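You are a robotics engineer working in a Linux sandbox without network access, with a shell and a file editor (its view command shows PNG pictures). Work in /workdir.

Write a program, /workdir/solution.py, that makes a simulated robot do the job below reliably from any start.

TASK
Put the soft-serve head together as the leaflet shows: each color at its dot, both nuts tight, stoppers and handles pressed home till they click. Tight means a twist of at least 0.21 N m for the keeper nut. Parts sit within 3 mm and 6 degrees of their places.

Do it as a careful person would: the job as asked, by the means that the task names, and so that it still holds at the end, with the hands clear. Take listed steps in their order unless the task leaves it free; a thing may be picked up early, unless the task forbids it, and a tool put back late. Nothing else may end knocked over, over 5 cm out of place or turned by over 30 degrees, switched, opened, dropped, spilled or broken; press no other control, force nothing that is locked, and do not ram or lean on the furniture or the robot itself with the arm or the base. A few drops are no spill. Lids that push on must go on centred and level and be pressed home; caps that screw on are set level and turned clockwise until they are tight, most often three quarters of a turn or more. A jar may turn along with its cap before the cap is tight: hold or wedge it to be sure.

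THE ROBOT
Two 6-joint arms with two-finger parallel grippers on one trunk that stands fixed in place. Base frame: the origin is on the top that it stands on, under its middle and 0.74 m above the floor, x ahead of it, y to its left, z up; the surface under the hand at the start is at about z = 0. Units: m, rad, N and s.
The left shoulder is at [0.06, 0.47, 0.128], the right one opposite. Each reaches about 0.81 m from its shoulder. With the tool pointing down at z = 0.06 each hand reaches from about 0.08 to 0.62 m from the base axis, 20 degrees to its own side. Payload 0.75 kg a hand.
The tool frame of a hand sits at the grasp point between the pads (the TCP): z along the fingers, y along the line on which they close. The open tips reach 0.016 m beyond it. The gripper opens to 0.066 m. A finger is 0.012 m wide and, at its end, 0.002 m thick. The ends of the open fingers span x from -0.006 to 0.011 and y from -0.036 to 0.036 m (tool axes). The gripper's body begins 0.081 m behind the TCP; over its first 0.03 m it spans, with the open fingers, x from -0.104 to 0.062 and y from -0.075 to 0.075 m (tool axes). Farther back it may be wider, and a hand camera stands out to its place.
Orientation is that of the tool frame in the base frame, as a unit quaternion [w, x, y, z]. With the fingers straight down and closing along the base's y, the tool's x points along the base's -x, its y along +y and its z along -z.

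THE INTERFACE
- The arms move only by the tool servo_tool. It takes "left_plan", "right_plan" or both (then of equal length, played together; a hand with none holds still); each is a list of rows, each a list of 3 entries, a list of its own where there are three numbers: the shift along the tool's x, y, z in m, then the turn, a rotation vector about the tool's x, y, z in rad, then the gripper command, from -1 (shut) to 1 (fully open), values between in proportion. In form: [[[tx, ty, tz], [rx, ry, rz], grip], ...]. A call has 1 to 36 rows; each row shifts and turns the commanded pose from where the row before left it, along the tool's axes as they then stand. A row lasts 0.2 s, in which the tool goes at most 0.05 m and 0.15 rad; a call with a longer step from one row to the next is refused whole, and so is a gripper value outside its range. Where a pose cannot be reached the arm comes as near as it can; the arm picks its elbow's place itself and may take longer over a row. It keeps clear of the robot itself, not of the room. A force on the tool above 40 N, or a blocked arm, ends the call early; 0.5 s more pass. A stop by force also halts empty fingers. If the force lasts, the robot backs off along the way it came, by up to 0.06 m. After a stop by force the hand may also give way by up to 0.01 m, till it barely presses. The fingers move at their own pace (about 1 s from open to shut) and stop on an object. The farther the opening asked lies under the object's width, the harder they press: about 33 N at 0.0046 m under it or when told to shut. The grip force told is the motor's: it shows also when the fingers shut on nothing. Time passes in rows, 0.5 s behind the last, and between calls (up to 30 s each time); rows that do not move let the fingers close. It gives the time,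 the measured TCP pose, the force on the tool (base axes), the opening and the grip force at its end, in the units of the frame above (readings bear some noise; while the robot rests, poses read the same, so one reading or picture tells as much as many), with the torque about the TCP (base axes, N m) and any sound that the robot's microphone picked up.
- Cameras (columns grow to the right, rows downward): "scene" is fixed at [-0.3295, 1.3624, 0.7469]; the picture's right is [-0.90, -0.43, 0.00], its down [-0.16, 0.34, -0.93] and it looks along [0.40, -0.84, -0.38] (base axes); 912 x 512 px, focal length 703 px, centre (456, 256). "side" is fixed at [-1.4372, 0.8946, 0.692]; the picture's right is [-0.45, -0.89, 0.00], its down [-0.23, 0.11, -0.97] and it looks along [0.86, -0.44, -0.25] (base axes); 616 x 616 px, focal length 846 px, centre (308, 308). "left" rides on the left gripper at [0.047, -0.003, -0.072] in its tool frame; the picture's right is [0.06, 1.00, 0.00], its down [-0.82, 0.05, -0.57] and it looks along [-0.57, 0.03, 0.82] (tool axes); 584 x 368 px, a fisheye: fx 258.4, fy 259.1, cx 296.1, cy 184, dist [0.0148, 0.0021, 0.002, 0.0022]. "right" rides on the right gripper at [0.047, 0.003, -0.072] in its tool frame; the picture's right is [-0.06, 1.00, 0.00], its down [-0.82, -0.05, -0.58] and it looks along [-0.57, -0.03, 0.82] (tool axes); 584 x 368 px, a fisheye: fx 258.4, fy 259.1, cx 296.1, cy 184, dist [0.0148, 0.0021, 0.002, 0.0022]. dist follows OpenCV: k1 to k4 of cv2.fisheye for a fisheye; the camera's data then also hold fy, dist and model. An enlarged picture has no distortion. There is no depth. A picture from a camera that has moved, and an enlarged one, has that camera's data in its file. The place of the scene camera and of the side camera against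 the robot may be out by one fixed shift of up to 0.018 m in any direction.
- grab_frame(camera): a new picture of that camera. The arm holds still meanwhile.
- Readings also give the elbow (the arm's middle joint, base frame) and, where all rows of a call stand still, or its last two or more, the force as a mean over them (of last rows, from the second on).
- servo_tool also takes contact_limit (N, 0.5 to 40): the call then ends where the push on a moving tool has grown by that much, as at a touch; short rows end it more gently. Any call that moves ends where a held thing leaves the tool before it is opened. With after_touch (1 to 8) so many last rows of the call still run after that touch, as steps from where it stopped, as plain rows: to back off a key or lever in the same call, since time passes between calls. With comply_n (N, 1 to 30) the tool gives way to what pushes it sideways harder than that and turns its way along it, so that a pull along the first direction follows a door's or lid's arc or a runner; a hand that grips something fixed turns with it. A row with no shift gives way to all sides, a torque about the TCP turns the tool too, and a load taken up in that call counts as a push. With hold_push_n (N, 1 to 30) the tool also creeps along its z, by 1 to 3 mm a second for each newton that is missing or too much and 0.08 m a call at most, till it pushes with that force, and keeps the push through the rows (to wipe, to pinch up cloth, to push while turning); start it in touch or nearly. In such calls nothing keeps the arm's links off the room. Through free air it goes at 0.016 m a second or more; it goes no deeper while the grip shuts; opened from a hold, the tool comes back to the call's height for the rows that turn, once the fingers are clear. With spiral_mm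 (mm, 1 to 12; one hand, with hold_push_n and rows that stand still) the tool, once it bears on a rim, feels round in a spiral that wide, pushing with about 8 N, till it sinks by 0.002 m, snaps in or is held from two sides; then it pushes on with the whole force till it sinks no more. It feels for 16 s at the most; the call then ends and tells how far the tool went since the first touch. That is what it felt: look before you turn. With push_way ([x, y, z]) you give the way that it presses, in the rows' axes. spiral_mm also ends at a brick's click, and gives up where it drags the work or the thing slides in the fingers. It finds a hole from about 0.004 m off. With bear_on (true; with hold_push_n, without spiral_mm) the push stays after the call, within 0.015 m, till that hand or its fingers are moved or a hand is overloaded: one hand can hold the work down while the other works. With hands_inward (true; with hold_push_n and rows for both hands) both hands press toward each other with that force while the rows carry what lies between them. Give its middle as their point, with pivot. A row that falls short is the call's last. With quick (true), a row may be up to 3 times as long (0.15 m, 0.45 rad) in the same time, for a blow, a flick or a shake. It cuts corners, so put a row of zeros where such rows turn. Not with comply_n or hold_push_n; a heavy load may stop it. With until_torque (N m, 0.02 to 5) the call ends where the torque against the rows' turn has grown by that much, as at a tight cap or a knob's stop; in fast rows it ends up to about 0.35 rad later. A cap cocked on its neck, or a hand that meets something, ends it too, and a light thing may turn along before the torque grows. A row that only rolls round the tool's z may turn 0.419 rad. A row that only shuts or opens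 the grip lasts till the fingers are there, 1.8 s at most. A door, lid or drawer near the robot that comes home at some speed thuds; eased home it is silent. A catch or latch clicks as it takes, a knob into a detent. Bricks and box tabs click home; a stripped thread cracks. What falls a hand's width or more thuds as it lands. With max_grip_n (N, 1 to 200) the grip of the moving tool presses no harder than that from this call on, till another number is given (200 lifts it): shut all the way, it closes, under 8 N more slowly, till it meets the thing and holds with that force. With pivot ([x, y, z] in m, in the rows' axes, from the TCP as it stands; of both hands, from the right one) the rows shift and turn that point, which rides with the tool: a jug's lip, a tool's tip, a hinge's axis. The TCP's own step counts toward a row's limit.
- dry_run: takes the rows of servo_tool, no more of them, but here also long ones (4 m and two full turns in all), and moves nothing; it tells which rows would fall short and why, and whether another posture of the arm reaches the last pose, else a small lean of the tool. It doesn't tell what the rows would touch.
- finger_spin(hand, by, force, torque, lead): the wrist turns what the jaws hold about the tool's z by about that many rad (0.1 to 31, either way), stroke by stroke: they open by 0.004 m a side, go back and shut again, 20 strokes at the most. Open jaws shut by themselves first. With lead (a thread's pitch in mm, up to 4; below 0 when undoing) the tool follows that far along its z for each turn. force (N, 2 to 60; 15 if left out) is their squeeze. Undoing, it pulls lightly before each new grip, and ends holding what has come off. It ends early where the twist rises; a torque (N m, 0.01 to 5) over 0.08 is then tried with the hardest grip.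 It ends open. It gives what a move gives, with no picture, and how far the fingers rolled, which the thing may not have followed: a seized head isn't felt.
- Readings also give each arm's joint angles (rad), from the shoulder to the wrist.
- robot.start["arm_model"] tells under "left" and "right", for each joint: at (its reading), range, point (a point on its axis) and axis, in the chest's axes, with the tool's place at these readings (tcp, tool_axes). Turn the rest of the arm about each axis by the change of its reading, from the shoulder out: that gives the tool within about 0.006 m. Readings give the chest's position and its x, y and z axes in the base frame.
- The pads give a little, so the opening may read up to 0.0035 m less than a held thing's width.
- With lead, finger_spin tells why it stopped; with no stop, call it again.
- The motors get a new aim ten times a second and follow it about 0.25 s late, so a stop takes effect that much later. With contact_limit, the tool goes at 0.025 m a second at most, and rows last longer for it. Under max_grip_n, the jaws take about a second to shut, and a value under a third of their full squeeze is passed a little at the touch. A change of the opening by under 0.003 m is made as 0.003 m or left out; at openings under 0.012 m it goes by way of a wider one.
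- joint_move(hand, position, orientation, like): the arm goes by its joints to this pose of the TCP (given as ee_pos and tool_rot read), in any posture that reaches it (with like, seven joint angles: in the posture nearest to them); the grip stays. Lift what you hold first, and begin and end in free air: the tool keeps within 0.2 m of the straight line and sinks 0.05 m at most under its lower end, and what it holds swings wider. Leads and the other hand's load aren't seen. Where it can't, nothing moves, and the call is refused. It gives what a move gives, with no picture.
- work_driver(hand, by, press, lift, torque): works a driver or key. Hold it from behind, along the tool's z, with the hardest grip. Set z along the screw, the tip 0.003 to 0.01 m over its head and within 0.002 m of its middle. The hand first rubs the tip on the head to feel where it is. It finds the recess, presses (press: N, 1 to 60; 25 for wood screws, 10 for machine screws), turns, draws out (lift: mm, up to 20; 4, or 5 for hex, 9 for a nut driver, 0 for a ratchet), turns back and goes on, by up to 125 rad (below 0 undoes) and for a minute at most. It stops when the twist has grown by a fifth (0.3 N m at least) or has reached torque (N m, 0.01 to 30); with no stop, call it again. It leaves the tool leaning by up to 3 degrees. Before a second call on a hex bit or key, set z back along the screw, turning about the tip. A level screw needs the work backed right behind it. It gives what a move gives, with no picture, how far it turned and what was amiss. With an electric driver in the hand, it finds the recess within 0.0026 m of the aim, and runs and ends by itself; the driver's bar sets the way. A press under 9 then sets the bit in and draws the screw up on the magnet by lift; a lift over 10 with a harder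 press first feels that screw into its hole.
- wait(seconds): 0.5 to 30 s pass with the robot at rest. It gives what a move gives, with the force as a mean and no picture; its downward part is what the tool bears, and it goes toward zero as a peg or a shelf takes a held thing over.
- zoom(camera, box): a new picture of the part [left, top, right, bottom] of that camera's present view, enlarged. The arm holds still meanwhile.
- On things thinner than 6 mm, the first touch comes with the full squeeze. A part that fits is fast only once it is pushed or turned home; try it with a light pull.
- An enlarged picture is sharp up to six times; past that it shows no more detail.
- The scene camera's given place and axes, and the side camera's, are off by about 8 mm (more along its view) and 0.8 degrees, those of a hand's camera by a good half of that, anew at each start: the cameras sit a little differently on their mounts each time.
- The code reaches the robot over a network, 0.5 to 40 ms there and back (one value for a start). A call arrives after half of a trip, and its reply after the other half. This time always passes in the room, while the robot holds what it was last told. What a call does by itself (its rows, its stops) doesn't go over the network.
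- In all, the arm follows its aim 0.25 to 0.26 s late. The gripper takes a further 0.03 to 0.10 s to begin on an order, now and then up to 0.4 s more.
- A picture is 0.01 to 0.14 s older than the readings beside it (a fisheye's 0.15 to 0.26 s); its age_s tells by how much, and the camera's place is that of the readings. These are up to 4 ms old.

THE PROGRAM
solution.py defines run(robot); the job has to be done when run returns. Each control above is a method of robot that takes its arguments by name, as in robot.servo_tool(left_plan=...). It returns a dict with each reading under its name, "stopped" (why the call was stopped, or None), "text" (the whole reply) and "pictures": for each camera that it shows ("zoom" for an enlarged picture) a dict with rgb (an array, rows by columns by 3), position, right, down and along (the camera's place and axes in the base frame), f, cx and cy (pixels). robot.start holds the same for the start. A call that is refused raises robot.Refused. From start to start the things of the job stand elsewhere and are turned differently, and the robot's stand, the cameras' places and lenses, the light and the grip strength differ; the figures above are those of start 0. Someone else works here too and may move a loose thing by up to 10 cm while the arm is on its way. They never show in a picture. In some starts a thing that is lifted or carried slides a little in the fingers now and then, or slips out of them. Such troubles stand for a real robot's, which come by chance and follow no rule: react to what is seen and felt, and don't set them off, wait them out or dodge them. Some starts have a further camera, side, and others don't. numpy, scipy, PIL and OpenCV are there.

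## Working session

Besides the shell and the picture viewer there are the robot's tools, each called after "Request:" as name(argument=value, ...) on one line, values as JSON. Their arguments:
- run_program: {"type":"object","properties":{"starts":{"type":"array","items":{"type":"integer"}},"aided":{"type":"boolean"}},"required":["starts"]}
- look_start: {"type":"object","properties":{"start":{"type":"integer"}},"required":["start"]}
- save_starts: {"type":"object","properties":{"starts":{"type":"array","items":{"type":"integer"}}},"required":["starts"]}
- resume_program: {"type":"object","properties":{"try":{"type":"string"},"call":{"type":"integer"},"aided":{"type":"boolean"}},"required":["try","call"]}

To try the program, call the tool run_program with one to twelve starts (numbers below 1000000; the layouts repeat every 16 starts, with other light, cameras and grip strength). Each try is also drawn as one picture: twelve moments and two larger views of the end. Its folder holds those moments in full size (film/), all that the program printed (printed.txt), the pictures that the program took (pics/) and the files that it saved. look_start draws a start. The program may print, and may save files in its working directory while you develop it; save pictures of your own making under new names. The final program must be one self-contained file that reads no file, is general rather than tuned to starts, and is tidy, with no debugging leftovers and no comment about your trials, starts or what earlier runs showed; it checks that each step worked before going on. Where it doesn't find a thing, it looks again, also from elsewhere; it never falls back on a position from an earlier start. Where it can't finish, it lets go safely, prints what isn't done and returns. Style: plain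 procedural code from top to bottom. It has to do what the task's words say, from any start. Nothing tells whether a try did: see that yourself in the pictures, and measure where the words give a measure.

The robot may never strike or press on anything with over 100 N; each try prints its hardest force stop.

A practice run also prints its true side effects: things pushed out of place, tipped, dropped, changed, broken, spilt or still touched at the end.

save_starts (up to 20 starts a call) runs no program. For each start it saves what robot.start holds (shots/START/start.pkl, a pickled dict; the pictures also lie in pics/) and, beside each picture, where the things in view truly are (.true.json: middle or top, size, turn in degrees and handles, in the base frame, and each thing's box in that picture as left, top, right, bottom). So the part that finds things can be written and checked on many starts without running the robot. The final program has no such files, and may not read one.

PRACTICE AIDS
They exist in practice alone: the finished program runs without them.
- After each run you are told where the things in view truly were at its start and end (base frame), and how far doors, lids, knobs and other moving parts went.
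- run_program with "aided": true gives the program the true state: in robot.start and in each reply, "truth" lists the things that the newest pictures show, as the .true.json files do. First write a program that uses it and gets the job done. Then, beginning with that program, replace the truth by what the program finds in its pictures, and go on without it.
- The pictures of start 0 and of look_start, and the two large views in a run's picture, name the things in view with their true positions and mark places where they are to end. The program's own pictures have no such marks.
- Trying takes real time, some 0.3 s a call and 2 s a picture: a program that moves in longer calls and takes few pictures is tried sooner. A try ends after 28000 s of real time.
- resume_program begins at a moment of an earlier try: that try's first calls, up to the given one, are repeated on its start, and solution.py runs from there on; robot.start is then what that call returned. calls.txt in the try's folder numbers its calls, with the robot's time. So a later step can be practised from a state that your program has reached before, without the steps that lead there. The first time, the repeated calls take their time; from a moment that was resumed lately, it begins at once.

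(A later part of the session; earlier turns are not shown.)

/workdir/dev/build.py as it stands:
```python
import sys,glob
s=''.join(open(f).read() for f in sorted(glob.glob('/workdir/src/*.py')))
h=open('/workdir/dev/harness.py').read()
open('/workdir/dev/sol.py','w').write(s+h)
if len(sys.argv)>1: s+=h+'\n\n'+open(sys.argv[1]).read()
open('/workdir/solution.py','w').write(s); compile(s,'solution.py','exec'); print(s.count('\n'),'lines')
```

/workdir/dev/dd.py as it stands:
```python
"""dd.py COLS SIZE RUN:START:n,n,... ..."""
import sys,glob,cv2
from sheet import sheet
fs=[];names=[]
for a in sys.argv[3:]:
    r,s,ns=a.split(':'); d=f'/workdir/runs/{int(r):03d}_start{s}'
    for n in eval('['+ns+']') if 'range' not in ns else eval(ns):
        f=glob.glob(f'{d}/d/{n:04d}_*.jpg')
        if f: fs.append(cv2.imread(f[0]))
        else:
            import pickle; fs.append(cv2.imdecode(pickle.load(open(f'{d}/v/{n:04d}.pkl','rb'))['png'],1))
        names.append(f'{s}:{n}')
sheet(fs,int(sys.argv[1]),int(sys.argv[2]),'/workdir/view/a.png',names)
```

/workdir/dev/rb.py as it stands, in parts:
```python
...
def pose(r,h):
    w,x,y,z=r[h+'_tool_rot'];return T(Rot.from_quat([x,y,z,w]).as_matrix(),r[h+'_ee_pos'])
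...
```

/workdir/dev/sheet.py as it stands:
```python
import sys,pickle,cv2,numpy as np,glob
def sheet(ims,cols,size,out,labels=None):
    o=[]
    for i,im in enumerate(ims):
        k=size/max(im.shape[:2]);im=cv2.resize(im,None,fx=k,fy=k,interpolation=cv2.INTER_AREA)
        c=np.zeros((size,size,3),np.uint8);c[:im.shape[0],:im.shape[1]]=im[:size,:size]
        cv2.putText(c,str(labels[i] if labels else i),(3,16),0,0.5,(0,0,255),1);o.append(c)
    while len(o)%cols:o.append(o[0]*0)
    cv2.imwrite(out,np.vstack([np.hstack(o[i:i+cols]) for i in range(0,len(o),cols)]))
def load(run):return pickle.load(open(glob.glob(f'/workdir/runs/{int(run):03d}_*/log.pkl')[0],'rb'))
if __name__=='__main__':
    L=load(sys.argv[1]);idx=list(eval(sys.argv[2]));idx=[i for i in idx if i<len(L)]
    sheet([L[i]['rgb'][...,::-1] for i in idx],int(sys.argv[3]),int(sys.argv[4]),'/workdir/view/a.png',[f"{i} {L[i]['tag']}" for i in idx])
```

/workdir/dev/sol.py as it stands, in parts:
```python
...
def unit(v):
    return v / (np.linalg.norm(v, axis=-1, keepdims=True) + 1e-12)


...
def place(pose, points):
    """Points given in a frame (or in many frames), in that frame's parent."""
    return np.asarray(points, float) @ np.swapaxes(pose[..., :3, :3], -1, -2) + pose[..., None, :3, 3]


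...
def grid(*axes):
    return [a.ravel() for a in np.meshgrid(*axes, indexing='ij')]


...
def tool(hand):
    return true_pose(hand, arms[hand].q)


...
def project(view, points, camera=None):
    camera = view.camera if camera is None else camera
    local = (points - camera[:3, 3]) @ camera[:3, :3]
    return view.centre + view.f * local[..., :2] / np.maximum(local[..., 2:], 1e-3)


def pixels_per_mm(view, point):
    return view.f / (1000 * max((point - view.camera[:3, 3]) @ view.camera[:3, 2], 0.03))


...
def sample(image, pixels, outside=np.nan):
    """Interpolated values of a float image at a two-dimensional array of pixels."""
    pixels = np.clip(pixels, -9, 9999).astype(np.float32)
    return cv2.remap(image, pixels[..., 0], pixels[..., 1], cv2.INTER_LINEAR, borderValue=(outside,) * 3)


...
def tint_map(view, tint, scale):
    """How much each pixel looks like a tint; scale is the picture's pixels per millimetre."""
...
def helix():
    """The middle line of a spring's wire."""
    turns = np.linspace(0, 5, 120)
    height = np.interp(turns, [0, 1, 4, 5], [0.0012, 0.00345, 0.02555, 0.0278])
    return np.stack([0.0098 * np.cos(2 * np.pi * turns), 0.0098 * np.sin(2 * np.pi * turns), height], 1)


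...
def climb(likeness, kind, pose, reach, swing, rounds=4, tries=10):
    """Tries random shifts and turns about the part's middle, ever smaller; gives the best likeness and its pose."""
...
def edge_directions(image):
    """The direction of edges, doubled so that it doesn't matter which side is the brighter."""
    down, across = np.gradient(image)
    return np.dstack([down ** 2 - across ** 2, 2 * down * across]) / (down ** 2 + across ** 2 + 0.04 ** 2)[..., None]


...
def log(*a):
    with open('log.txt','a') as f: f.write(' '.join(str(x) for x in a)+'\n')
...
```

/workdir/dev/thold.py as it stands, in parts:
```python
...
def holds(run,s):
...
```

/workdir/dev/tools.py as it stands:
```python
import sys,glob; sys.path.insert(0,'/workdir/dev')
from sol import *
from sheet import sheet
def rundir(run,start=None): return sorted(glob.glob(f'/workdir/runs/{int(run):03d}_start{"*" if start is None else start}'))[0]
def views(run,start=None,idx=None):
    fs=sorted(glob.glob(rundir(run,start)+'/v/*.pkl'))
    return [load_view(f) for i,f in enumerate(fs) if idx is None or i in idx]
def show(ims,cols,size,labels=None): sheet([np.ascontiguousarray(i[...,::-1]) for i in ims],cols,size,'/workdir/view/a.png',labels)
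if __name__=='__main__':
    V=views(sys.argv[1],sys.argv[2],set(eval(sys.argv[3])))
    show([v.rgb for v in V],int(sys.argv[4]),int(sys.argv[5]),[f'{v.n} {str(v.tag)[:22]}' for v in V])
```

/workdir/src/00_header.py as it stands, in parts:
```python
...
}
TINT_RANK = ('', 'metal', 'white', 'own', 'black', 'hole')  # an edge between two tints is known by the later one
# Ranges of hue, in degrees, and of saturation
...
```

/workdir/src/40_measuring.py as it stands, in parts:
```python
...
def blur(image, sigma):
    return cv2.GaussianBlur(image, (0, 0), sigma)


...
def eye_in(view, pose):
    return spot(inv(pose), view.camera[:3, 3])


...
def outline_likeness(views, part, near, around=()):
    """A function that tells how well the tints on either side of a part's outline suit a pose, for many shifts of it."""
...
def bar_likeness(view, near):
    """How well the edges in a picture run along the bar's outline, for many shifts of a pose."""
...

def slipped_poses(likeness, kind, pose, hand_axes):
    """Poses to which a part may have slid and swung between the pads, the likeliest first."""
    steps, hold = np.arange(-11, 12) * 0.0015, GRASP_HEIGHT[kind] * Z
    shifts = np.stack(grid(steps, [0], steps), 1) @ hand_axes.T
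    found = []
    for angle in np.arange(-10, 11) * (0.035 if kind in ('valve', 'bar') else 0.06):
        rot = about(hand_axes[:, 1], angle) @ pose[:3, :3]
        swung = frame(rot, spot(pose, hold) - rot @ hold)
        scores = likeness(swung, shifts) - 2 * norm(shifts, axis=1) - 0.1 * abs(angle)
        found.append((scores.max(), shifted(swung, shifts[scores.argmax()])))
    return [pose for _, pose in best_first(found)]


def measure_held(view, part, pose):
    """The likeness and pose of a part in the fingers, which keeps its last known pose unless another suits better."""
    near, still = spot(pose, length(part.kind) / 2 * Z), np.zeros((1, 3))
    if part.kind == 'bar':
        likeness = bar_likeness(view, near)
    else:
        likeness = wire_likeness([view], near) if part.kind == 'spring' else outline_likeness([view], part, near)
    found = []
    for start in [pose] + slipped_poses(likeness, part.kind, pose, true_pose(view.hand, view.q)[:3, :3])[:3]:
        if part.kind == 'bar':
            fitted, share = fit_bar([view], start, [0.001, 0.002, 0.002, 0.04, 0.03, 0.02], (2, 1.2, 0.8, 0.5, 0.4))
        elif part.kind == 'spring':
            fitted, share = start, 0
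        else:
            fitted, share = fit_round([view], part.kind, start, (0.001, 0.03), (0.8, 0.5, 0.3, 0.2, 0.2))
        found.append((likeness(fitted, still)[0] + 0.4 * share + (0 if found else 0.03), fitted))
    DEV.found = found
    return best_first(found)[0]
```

View /workdir/view/a.png

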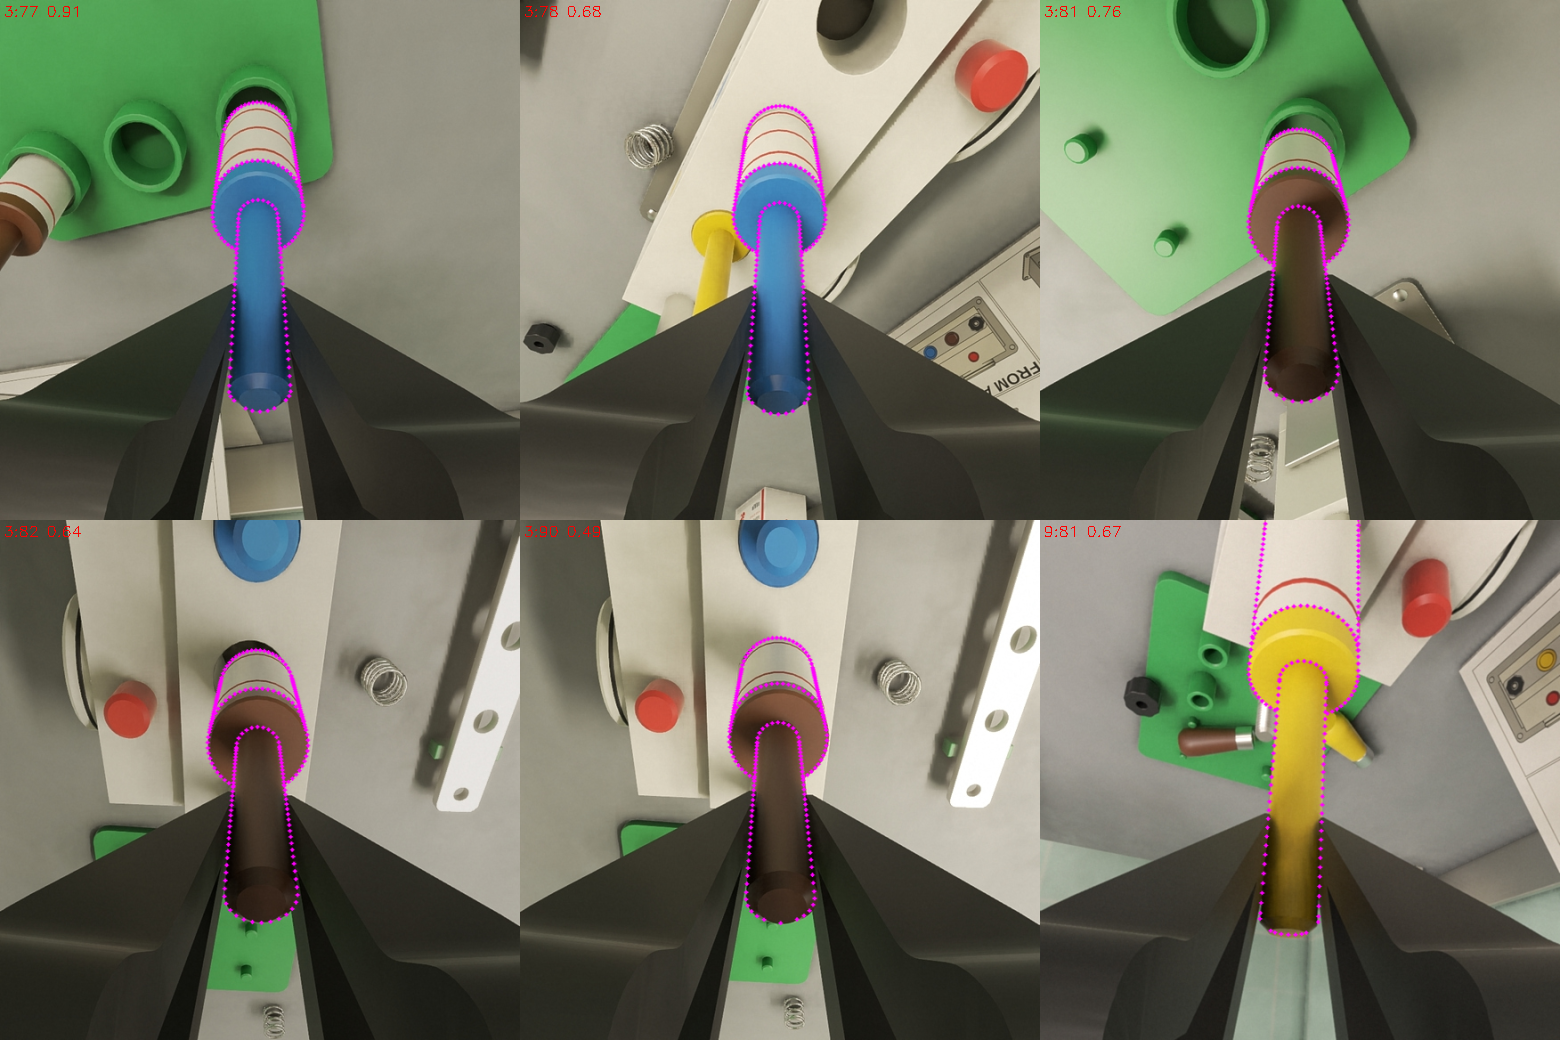

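```bash
cd /workdir && python3 - <<'E'
p='src/40_measuring.py'; s=open(p).read()
s=s.replace('''def slipped_poses(''','''def valve_likeness(view, part, near):
    """The likeness of a valve's outline and of the two red rings, which show even in front of the white head."""
    outline, scale = outline_likeness([view], part, near), pixels_per_mm(view, near)
    redness = (view.smooth[..., 0] - view.smooth[..., 1]) / (view.smooth.sum(2) + 30)
    lines = blur(np.clip(40 * (redness - blur(redness, scale)), 0, 1) * (view.smooth[..., 2] > 60), 0.3 * scale)

    def likeness(pose, shifts):
        eye = eye_in(view, pose)
        angle, height = grid(np.arctan2(eye[1], eye[0]) + np.linspace(-1, 1, 11), VALVE_RINGS)
        rings = place(pose, np.stack([0.014 * np.cos(angle), 0.014 * np.sin(angle), height], 1))
        return outline(pose, shifts) + 0.3 * sample(lines, project(view, rings + shifts[:, None]), 0.0).mean(1)
    return likeness


def slipped_poses(''')
s=s.replace('''        likeness = bar_likeness(view, near)
    else:
''','''        likeness = bar_likeness(view, near)
    elif part.kind == 'valve':
        likeness = valve_likeness(view, part, near)
    else:
''')
open(p,'w').write(s)
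p='src/00_header.py'; s=open(p).read()
s=s.replace("TINT_RANK =","VALVE_RINGS = (0.01, 0.046)\nTINT_RANK =")
open(p,'w').write(s)
E
python3 dev/build.py >/dev/null; cd dev; python3 thold.py 21 "[9,8,3,10]" valve | cut -c1-130
```

```text
9 68 valve 35 [0.75, 0.71, 0.66, 0.72] d [-0.1 -0.   0.1] 1.6 T [-4.1  1.9  0.7] | 0.72 [ 0.1  0.  -0. ] 0.3s
9 69 valve 35 [0.92, 0.9, 0.89, 0.9] d [-0.2 -0.1  0.2] 1.9 T [-1.3  2.3  0. ] | 0.90 [ 0.  -0.1  0. ] 0.3s
9 71 valve 35 [0.63, 0.84, 0.83, 0.83] d [-0.6  0.   8.1] 0.4 T [-1.5  2.6 -0.2] | 0.85 [ 0.  -0.1  0.1] 0.3s
9 73 valve 35 [0.64, 0.87, 0.88, 0.86] d [-0.7  0.   8.3] 0.4 T [-1.3  1.6  0.5] | 0.88 [ 0. -0.  0.] 0.3s
9 75 valve 35 [0.68, 0.68, 0.74, 0.87] d [-0.9  0.   8.3] 1.9 T [-0.9  2.6  0.1] | 0.87 [-0.1  0.2 -0.1] 0.3s
9 77 valve 35 [0.65, 0.82, 0.81, 0.84] d [-0.8  0.   8.2] 1.5 T [-0.5  1.8 -0.1] | 0.83 [ 0.1 -0.2  0.1] 0.3s
9 79 valve 35 [0.63, 0.82, 0.86, 0.8] d [-0.8 -0.   8. ] 1.2 T [-1.1  2.   0. ] | 0.86 [ 0.1 -0.1  0. ] 0.3s
9 81 valve 35 [0.71, 0.78, 0.78, 0.77] d [-0.3 -0.   8.3] 0.5 T [-1.   1.5 -0.9] | 0.84 [-0.3  1.3  0.6] 0.3s
9 83 valve 35 [0.66, 0.73, 0.73, 0.68] d [-0.5 -0.   9.5] 1.2 T [-1.   1.5 -1.8] | 0.73 [ 0.4 -1.   0.9] 0.3s
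8 77 valve 35 [0.76, 0.67, 0.73, 0.64] d [-0.3 -0.3  0. ] 1.8 T [-3.   3.7 -1.2] | 0.74 [ 0.  0. -0.] 0.3s
8 78 valve 35 [0.83, 0.81, 0.81, 0.79] d [-0.3 -0.2  0.2] 1.9 T [0.6 3.2 0.4] | 0.79 [ 0.6 -0.9 -0.5] 0.3s
8 81 valve 25 [0.96, 0.92, 0.87, 0.74] d [-0.7  0.   0.3] 0.9 T [-2.1  4.3 -1.5] | 0.93 [ 0. -0. -0.] 0.3s
8 82 valve 25 [0.9, 0.87, 0.86, 0.76] d [-0.5 -0.   0.1] 0.7 T [-0.4  3.1 -0.8] | 0.87 [-0.  0. -0.] 0.3s
8 85 valve 15 [0.68, 1.13, 1.13, 1.13] d [ 0.4 -0.   0.1] -2.1 T [-1.7  3.2 -1.1] | 1.13 [ 0.   0.  -0.2] 0.3s
8 86 valve 15 [0.93, 0.92, 0.93, 0.91] d [ 0.3 -0.1  0.2] -2.0 T [ 0.2  3.  -0.4] | 0.92 [-0.  -0.1  0.1] 0.3s
8 88 valve 15 [0.82, 0.93, 0.93, 0.8] d [ 0.3 -0.1  0.2] -2.1 T [ 0.5  3.1 -0.2] | 0.94 [ 0. -0. -0.] 0.3s
8 90 valve 15 [0.65, 0.95, 0.95, 0.76] d [ 0.4 -0.1  0. ] -2.1 T [ 0.   2.6 -1.3] | 0.95 [ 0.  -0.  -0.1] 0.3s
8 92 valve 15 [0.94, 0.95, 0.95, 0.93] d [ 0.5 -0.1 -0. ] -2.1 T [-0.3  3.1  0. ] | 0.96 [ 0.  -0.  -0.1] 0.3s
8 94 valve 15 [0.92, 0.94, 0.94, 0.94] d [ 0.3 -0.1  0.2] -1.9 T [-0.1  2.7 -0.9] | 0.94 [-0.   0.   0.1] 0.3s
8 96 valve 15 [0.99, 0.95, 0.95, 0.7] d [ 0.2 -0.1  0.1] -1.3 T [-0.2  2.3 -0.7] | 0.95 [ 0. -0. -0.] 0.3s
8 98 valve 15 [0.94, 0.91, 0.91, 0.69] d [ 0.2 -0.1  0.1] -1.2 T [ 0.3  3.1 -0.4] | 0.91 [-0.  -0.   0.1] 0.3s
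8 100 valve 15 [0.95, 0.92, 0.92, 0.62] d [ 0.2 -0.1  0.1] -1.2 T [ 0.5  3.1 -0.8] | 0.93 [-0.  -0.   0.1] 0.3s
3 73 valve 25 [0.83, 0.81, 0.61, 0.76] d [ 0.   0.  -0.2] 0.3 T [-8.1  3.   0.7] | 0.76 [-0.3 -0.1 -0.8] 0.3s
3 74 valve 25 [1.04, 1.0, 1.0, 0.75] d [ 0.1  0.  -0.2] 0.2 T [-8.3  2.4  0.3] | 1.01 [-0.  0.  0.] 0.3s
3 77 valve 15 [0.8, 1.17, 1.17, 1.14] d [0.5 0.2 0. ] -2.4 T [-6.9  2.5  1. ] | 1.17 [ 0.   0.  -0.1] 0.3s
3 78 valve 15 [0.63, 0.68, 0.74, 0.88] d [-0.2  0.   0.8] -2.3 T [-8.   1.7 -0.8] | 0.90 [ 0.1 -0.4  0.5] 0.3s
3 81 valve 0 [1.02, 0.99, 0.99, 0.98] d [ 0.3  0.  -0.1] -0.0 T [-7.7  2.5 -0.3] | 0.99 [-0. -0. -0.] 0.3s
3 82 valve 0 [0.81, 0.79, 0.63, 0.78] d [ 0.3  0.  -0.1] -0.1 T [-7.9  2.7 -0.7] | 0.78 [0.  0.  0.2] 0.3s
3 84 valve 0 [0.45, 0.79, 0.79, 0.59] d [-0.1  0.1  0.1] 2.9 T [-7.9  2.2 -0.1] | 0.76 [-0.  -0.1  0.9] 0.4s
3 86 valve 0 [0.48, 0.75, 0.74, 0.55] d [ 0.1  0.1 -0.1] 2.7 T [-8.   2.3  0.2] | 0.75 [-0.   0.  -0.1] 0.3s
3 88 valve 0 [0.48, 0.77, 0.65, 0.65] d [ 0.   0.  -0.1] 2.6 T [-8.3  2.5 -0.2] | 0.78 [-0.   0.  -0.1] 0.4s
3 90 valve 0 [0.48, 0.74, 0.63, 0.55] d [ 0.2  0.  -0.3] 2.5 T [-7.8  2.2 -0.2] | 0.74 [-0.   0.  -0.2] 0.4s
3 92 valve 0 [0.5, 0.78, 0.66, 0.67] d [ 0.1  0.  -0.3] 2.5 T [-8.5  2.5 -0.4] | 0.77 [-0.   0.1 -0.6] 0.3s
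3 94 valve 0 [0.48, 0.81, 0.68, 0.64] d [ 0.   0.  -0.2] 2.5 T [-8.   2.2 -0.8] | 0.81 [-0.   0.  -0.1] 0.3s
10 84 valve 35 [0.8, 0.73, 0.72, 0.72] d [-0.4 -0.3  0.1] 1.4 T [-6.  -0.9 -0.5] | 0.74 [-0.5 -0.  -0.2] 0.3s
10 85 valve 35 [0.89, 0.73, 0.81, 0.75] d [-0.6 -0.3  0.5] 1.7 T [-5.  -0.5 -0.2] | 0.86 [-0.   0.1 -0. ] 0.3s
10 88 valve 25 [0.96, 0.93, 0.93, 0.66] d [-0.2 -0.2  0.2] 1.0 T [-6.7 -0.7 -0.9] | 0.89 [-0.6 -0.1 -1.6] 0.3s
10 89 valve 25 [1.03, 1.0, 0.99, 0.85] d [-0.1 -0.2  0.1] 0.9 T [-4.7 -0.3 -0.2] | 1.00 [0.  0.  0.1] 0.3s
10 91 valve 25 [0.55, 1.06, 1.05, 0.8] d [-1.2 -0.1  4.6] -1.1 T [-4.9 -0.4  0.1] | 1.06 [ 0.  -0.  -0.1] 0.3s
10 93 valve 25 [0.98, 1.05, 0.9, 1.05] d [-1.2 -0.1  4.5] -1.0 T [-4.6 -0.4 -0.4] | 1.05 [ 0. -0. -0.] 0.3s
10 96 valve 15 [1.13, 1.1, 1.11, 0.73] d [-0.  -0.  -0.1] -1.2 T [-5.1 -1.1 -0.6] | 1.11 [ 0.  -0.  -0.1] 0.3s
10 97 valve 15 [0.98, 0.96, 0.95, 0.74] d [ 0.  -0.1 -0. ] -1.3 T [-5.  -1.2 -0. ] | 0.96 [0.  0.  0.1] 0.3s
```

```bash
cd /workdir/dev; python3 thold.py 21 "[4,5,7,10]" spring,bar | cut -c1-130
```

```text
4 89 spring 25 [0.47, 0.47, 0.46, 0.44] d [-1.5 -0.   1.5] 0.0 T [-1.2  1.  -0.6] | 0.49 [-0.4  0.4 -0.7] 0.1s
4 90 spring 25 [0.28, 0.31, 0.33, 0.29] d [-3. -0.  9.] -10.3 T [ 4.5  5.8 -6.6] | 0.29 [ 0.6  1.1 -1.2] 0.1s
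4 93 spring 15 [0.28, 0.35, 0.34, 0.34] d [-0.   0.  -1.5] 0.0 T [ 0.4 -0.4  1.3] | 0.37 [-0.2  0.  -0.5] 0.1s
4 94 spring 15 [0.27, 0.31, 0.31, 0.29] d [-0.   0.  -1.5] 0.0 T [ 1.4 -1.1  0.4] | 0.34 [ 4.8 -1.9 -4.3] 0.1s
4 97 spring 0 [0.29, 0.33, 0.3, 0.32] d [-7.5 -0.   6. ] 6.9 T [ 9.7 -0.6 -5.8] | 0.31 [ 1.8 -0.2 -4.4] 0.1s
4 98 spring 0 [0.26, 0.41, 0.39, 0.38] d [-7.5 -0.   6. ] 3.4 T [ 4.7 -6.4 -7.2] | 0.38 [  7.3 -10.6 -17.8] 0.1s
4 101 bar 10 [0.87, 0.84, 0.83, 0.84] d [ 0.2  0.1 -0. ] -0.1 T [ 0.8 -0.9 -1. ] | 0.84 [0. 0. 0.] 0.2s
4 102 bar 10 [0.71, 0.68, 0.68, 0.68] d [0.2 0.  0.3] -0.3 T [ 1.5 -0.2 -1.1] | 0.68 [0.  0.1 0.1] 0.2s
5 82 spring 35 [0.31, 0.38, 0.38, 0.35] d [-4.5  0.   6. ] 6.9 T [ 7.2  4.  -1.5] | 0.38 [-1.8 -1.   1. ] 0.1s
5 83 spring 35 [0.23, 0.31, 0.32, 0.32] d [-4.5  0.   6. ] 6.9 T [ 2.5  7.  -2. ] | 0.32 [-0.  -2.   1.3] 0.1s
5 86 spring 15 [0.26, 0.28, 0.26, 0.25] d [-4.5  0.   3. ] 0.0 T [ 4.7  4.8 -2.8] | 0.28 [-0.5 -0.7  1.4] 0.1s
5 87 spring 15 [0.29, 0.29, 0.28, 0.27] d [-3.   0.   1.5] 0.0 T [ 4.7  2.9 -1.4] | 0.28 [ 1.2  0.9 -2.6] 0.1s
5 90 spring 0 [0.3, 0.27, 0.27, 0.26] d [-0. -0.  0.] 0.0 T [ 0.8  0.2 -0.9] | 0.29 [ 5.5 -7.3 -8.2] 0.1s
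5 91 spring 0 [0.27, 0.34, 0.35, 0.35] d [-9.   0.  10.5] 13.6 T [  5.1   9.5 -10.2] | 0.33 [ 0.6  1.7 -2.1] 0.1s
5 94 bar 0 [0.82, 0.79, 0.79, 0.79] d [-0.2  0.2 -0.1] -0.5 T [ 2.   0.3 -0.7] | 0.79 [-0.  0.  0.] 0.2s
5 95 bar 0 [0.69, 0.67, 0.67, 0.67] d [-0.3  0.1  4. ] -0.5 T [ 2.2  0.5 -0.1] | 0.70 [-0.1 -0.1 -0.3] 0.2s
7 86 spring 15 [0.25, 0.32, 0.31, 0.31] d [-4.5  0.   3. ] 0.0 T [-5.5  2.2 -1.2] | 0.29 [-0.3 -1.1  0.1] 0.1s
7 87 spring 15 [0.23, 0.31, 0.32, 0.28] d [-4.5 -0.   6. ] 10.3 T [-2.   0.8 -4.6] | 0.29 [-1.  -0.9  5.3] 0.1s
7 90 spring 15 [0.3, 0.36, 0.36, 0.32] d [-1.5  0.   1.5] 3.4 T [-4.5 -2.9  1.8] | 0.38 [-2.1 -0.3 -1.1] 0.1s
7 91 spring 15 [0.32, 0.34, 0.35, 0.36] d [-6. -0. 15.] 10.3 T [ -6.4 -10.4 -12. ] | 0.35 [-0.1 -6.6 -9.7] 0.1s
7 94 spring 0 [0.36, 0.39, 0.38, 0.35] d [-6.   0.   4.5] 6.9 T [ 0.9 -2.9 -5.5] | 0.36 [-0.6  0.1  0.4] 0.1s
7 95 spring 0 [0.34, 0.35, 0.33, 0.33] d [-3.  -0.   1.5] 3.4 T [-8.4 -4.  -2.4] | 0.36 [ -5.3  -2.8 -20.5] 0.1s
7 98 bar 10 [0.83, 0.8, 0.79, 0.8] d [-0.3  0.2 -0.1] -0.9 T [-6.2 -2.2 -1.7] | 0.80 [ 0. -0. -0.] 0.1s
7 99 bar 10 [0.85, 0.81, 0.82, 0.66] d [-0.4  0.1  0.1] -1.4 T [-5.8 -3.2 -1. ] | 0.82 [-0.  0.  0.] 0.1s
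10 100 spring -60 [0.36, 0.4, 0.39, 0.37] d [-1.5  0.   4.5] 3.4 T [-2.3 -1.4 -3.2] | 0.40 [-0.9  0.2  1. ] 0.1s
10 101 spring -60 [0.21, 0.39, 0.38, 0.36] d [0. 0. 3.] -0.0 T [-6.8  0.8 -1.6] | 0.39 [ 1.3 -0.9  1.6] 0.1s
10 104 spring 15 [0.41, 0.38, 0.33, 0.33] d [ 0. -0. -0.] 0.0 T [-6.5 -0.  -0.3] | 0.35 [-0.6  0.1 -0.9] 0.1s
10 105 spring 15 [0.25, 0.36, 0.37, 0.34] d [-4.5  0.   4.5] 16.9 T [-5.2 -6.8 -3. ] | 0.37 [0.  0.2 0.4] 0.1s
10 108 spring 15 [0.32, 0.39, 0.33, 0.33] d [-1.5 -0.   1.5] -0.0 T [-8.5 -0.1 -1.8] | 0.38 [ 1.5 -0.4  1. ] 0.1s
10 109 spring 15 [0.25, 0.33, 0.34, 0.35] d [-10.5  -0.   15. ] -3.4 T [ -0.9 -14.3 -12.9] | 0.30 [-1.7  5.2  3.7] 0.1s
10 112 bar 0 [0.8, 0.77, 0.77, 0.77] d [ 0.6 -0.2  0.1] -0.5 T [-4.2 -0.3 -0.7] | 0.77 [-0. -0. -0.] 0.1s
10 113 bar 0 [0.79, 0.76, 0.76, 0.75] d [-0.1 -0.3  0.6] -0.6 T [-5.1  0.5 -1.2] | 0.78 [ 0.1 -0.6  0.7] 0.1s
```

```bash
cd /workdir/dev; python3 dd.py 4 400 21:4:88,89,90,93,94,96,97,98 21:10:100,101,105,109
```

```text
(no output)
```

View /workdir/view/a.png

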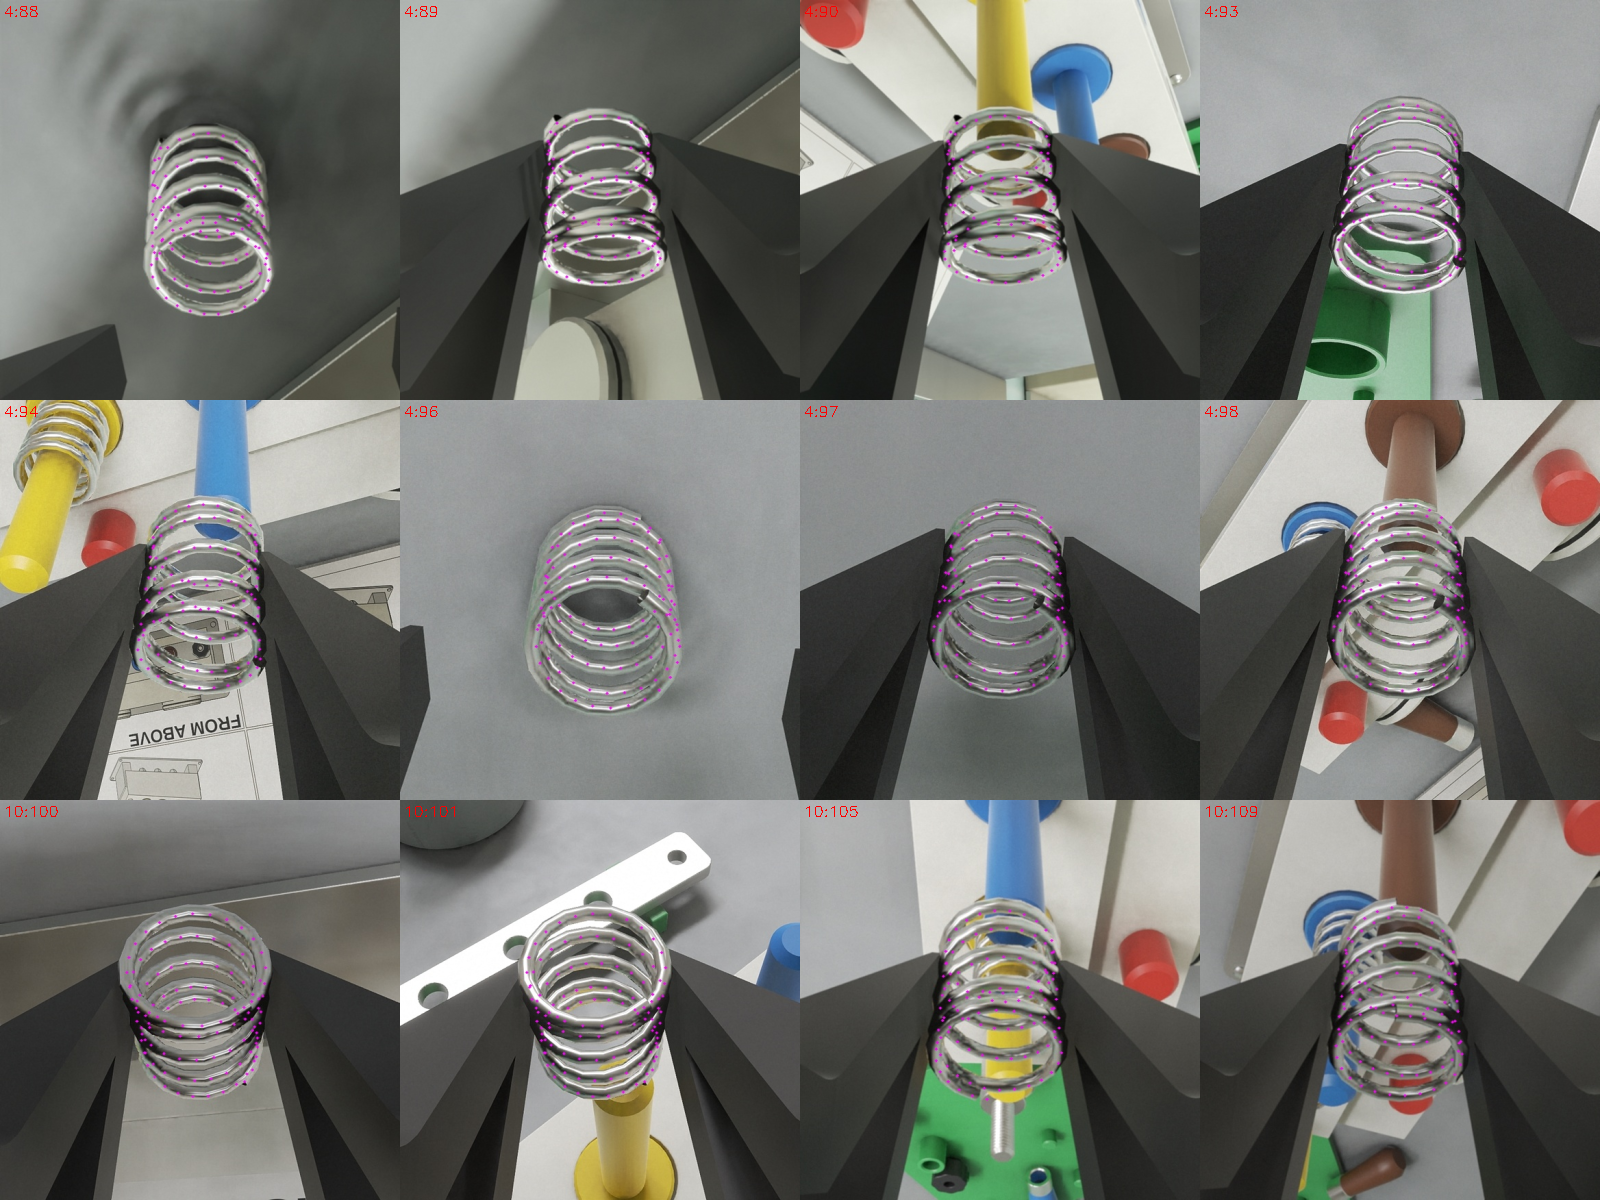

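```bash
cd /workdir/dev; cat > t3.py <<'E'
from thold import *
def mk(view,near,mode,ylim):
    scale=pixels_per_mm(view,near); wire=tint_map(view,'wire',scale)
    g=blur(np.log(view.smooth.mean(2)+20),0.2*scale); E=blur(edge_directions(scale*g*0.25).astype(np.float32),0.35*scale); ty=view.tool[:3,1]
    def likeness(pose,shifts):
        P=place(pose,helix()); T=np.gradient(P,axis=0); keep=np.abs((P-pose[:3,3])@ty)<ylim
        px=project(view,P[keep]+shifts[:,None]); out=0
        if 'w' in mode: out=out+sample(wire,px,0.0).mean(1)
        if 'e' in mode:
            t=unit(project(view,P[keep]+1e-2*T[keep])-project(view,P[keep])); across,down=t[:,1],-t[:,0]; s=sample(E,px,0.0)
            out=out+(s[...,0]*(down**2-across**2)+s[...,1]*2*down*across).mean(1)
        return out
    return likeness
H=[h for s in (0,3,4,5,7,8,10,12) for h in holds(21,s) if h[0].kind=='spring']
print(len(H))
for mode,ylim in (('w',1),('w',.007),('e',1),('e',.008),('we',1),('we',.008)):
    D=[];G=[]
    for part,v,first,ang in H:
        P=v.tool@first; L=mk(v,P[:3,3],mode,ylim); B=slipped_poses(L,'spring',P,v.tool[:3,:3])[0]; z=np.zeros((1,3))
        near=climb(L,'spring',P,.0005,[.02,.02,.1],rounds=2)[0]
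        D.append(norm((B-P)[:3,3])*1000); G.append(L(B,z)[0]-near)
    print(mode,ylim,np.round(D).astype(int),'\n   ',np.round(np.array(G)*100).astype(int))
E
python3 t3.py
```

```text
49
w 1 [ 3  2  2  5  0  1  0  2  2  0  5  6  2  2  2  2  8  9  3  6  2  3  0 14  3  3  1  5  6  3  1  3  3  1  7  6  7  5  3  0  1  2  3  3  4  2  0  5  2] 
    [-2 -3  0 -2 -3 -1 -3  1  0 -4 -1  4 -3 -1 -6 -5  0  8 -1  0 -1 -1 -5  1  2 -3 -4 -3  0  2 -4 -5 -1 -3  2  1  2 -2 -5 -5  1 -3 -4 -2  0 -2 -3 -2  1]
w 0.007 [ 3 14 15  5 11  4  0  6  3  3  2 13  1  1  2  5  0  9  3  5  2  3  0  3  3  2  1  1  2  0  3  3  0  1  0  8  6  3  2  0  1  1  2  0  0 16  4  0  1] 
    [ -3  -1   4  -4  -2   3  -4  -2  -2  -6  -8   5  -6  -2  -5  -7 -10   0  -3  -5  -3  -6  -4  -3  -2  -2  -3  -6 -10  -2  -6  -4  -7  -8  -7  -2  -5  -1  -6  -3  -3  -7  -5  -8  -7   8  -4  -3  -2]
e 1 [ 2  1  1  2  0  0  5  1  1  1  2  1  1  0  3  3  3  3  2  2  2  2  1  1  2  2  0  0  2  2  4 12  0  0  2  2  2 10  2  0  0  0  3  2  2  2  5  2  1] 
    [-3 -4 -1 -3 -2 -2 -3 -2 -1 -1 -1 -1 -6 -1 -3 -3 -4 -1 -1 -1 -1 -2 -3 -1 -2 -3 -4 -2 -3 -2 -2  4 -3 -3 -2 -1 -2  6 -5 -2 -3 -2 -2 -1 -1 -1 -1  0 -1]
e 0.008 [2 2 1 2 0 0 1 2 1 1 2 7 3 3 3 3 0 3 7 2 2 2 1 1 1 1 5 0 5 7 2 5 5 2 2 2 2 7 2 0 0 0 3 2 2 2 5 2 1] 
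    [-4 -4 -2 -2 -3 -3 -5 -4 -2 -2 -3 -1 -4 -5 -4 -5 -6 -3 -1 -1  0 -2 -4 -2 -2 -3 -5 -2 -6  1 -4 -5 -6 -8 -5 -2 -1  4 -5 -3 -3  0 -1 -2 -3 -3 -1 -3 -2]
we 1 [2 2 2 3 0 0 5 2 1 2 2 4 2 4 2 2 0 9 1 1 2 2 0 1 2 1 1 0 2 2 1 3 0 0 0 2 2 5 2 0 5 0 2 1 1 2 5 2 1] 
    [ -1  -4  -3  -3  -1  -5  -4  -2  -4  -4  -2   0  -8  -4  -9  -3  -5   2  -5  -4  -3  -3  -7   3  -2  -3  -7  -1  -4  -2  -4  -8  -2  -4  -3  -6  -3  -4  -8  -2   1 -11  -4 -11  -2  -3  -4  -5  -4]
we 0.008 [ 3  2  3  3  0  2  5  2  1  0  2  5  2  4  2  3  0  6  7  1  2  2  0  1  1  1  1  0  2 12  5  3  4  0  0  6  2  3  2  0  5  0  2  3  0  5  5  1  1] 
    [ -3  -1  -4  -4   0  -2  -2  -3  -4  -5  -5  -2 -12  -8 -13  -4 -12   1  -2  -1  -4  -9  -4  -6  -3  -3 -10  -3 -14   6  -7  -7  -5  -7  -6  -1  -3  -4 -13  -2   2 -13  -6 -13  -9  -1  -7  -3  -4]
```

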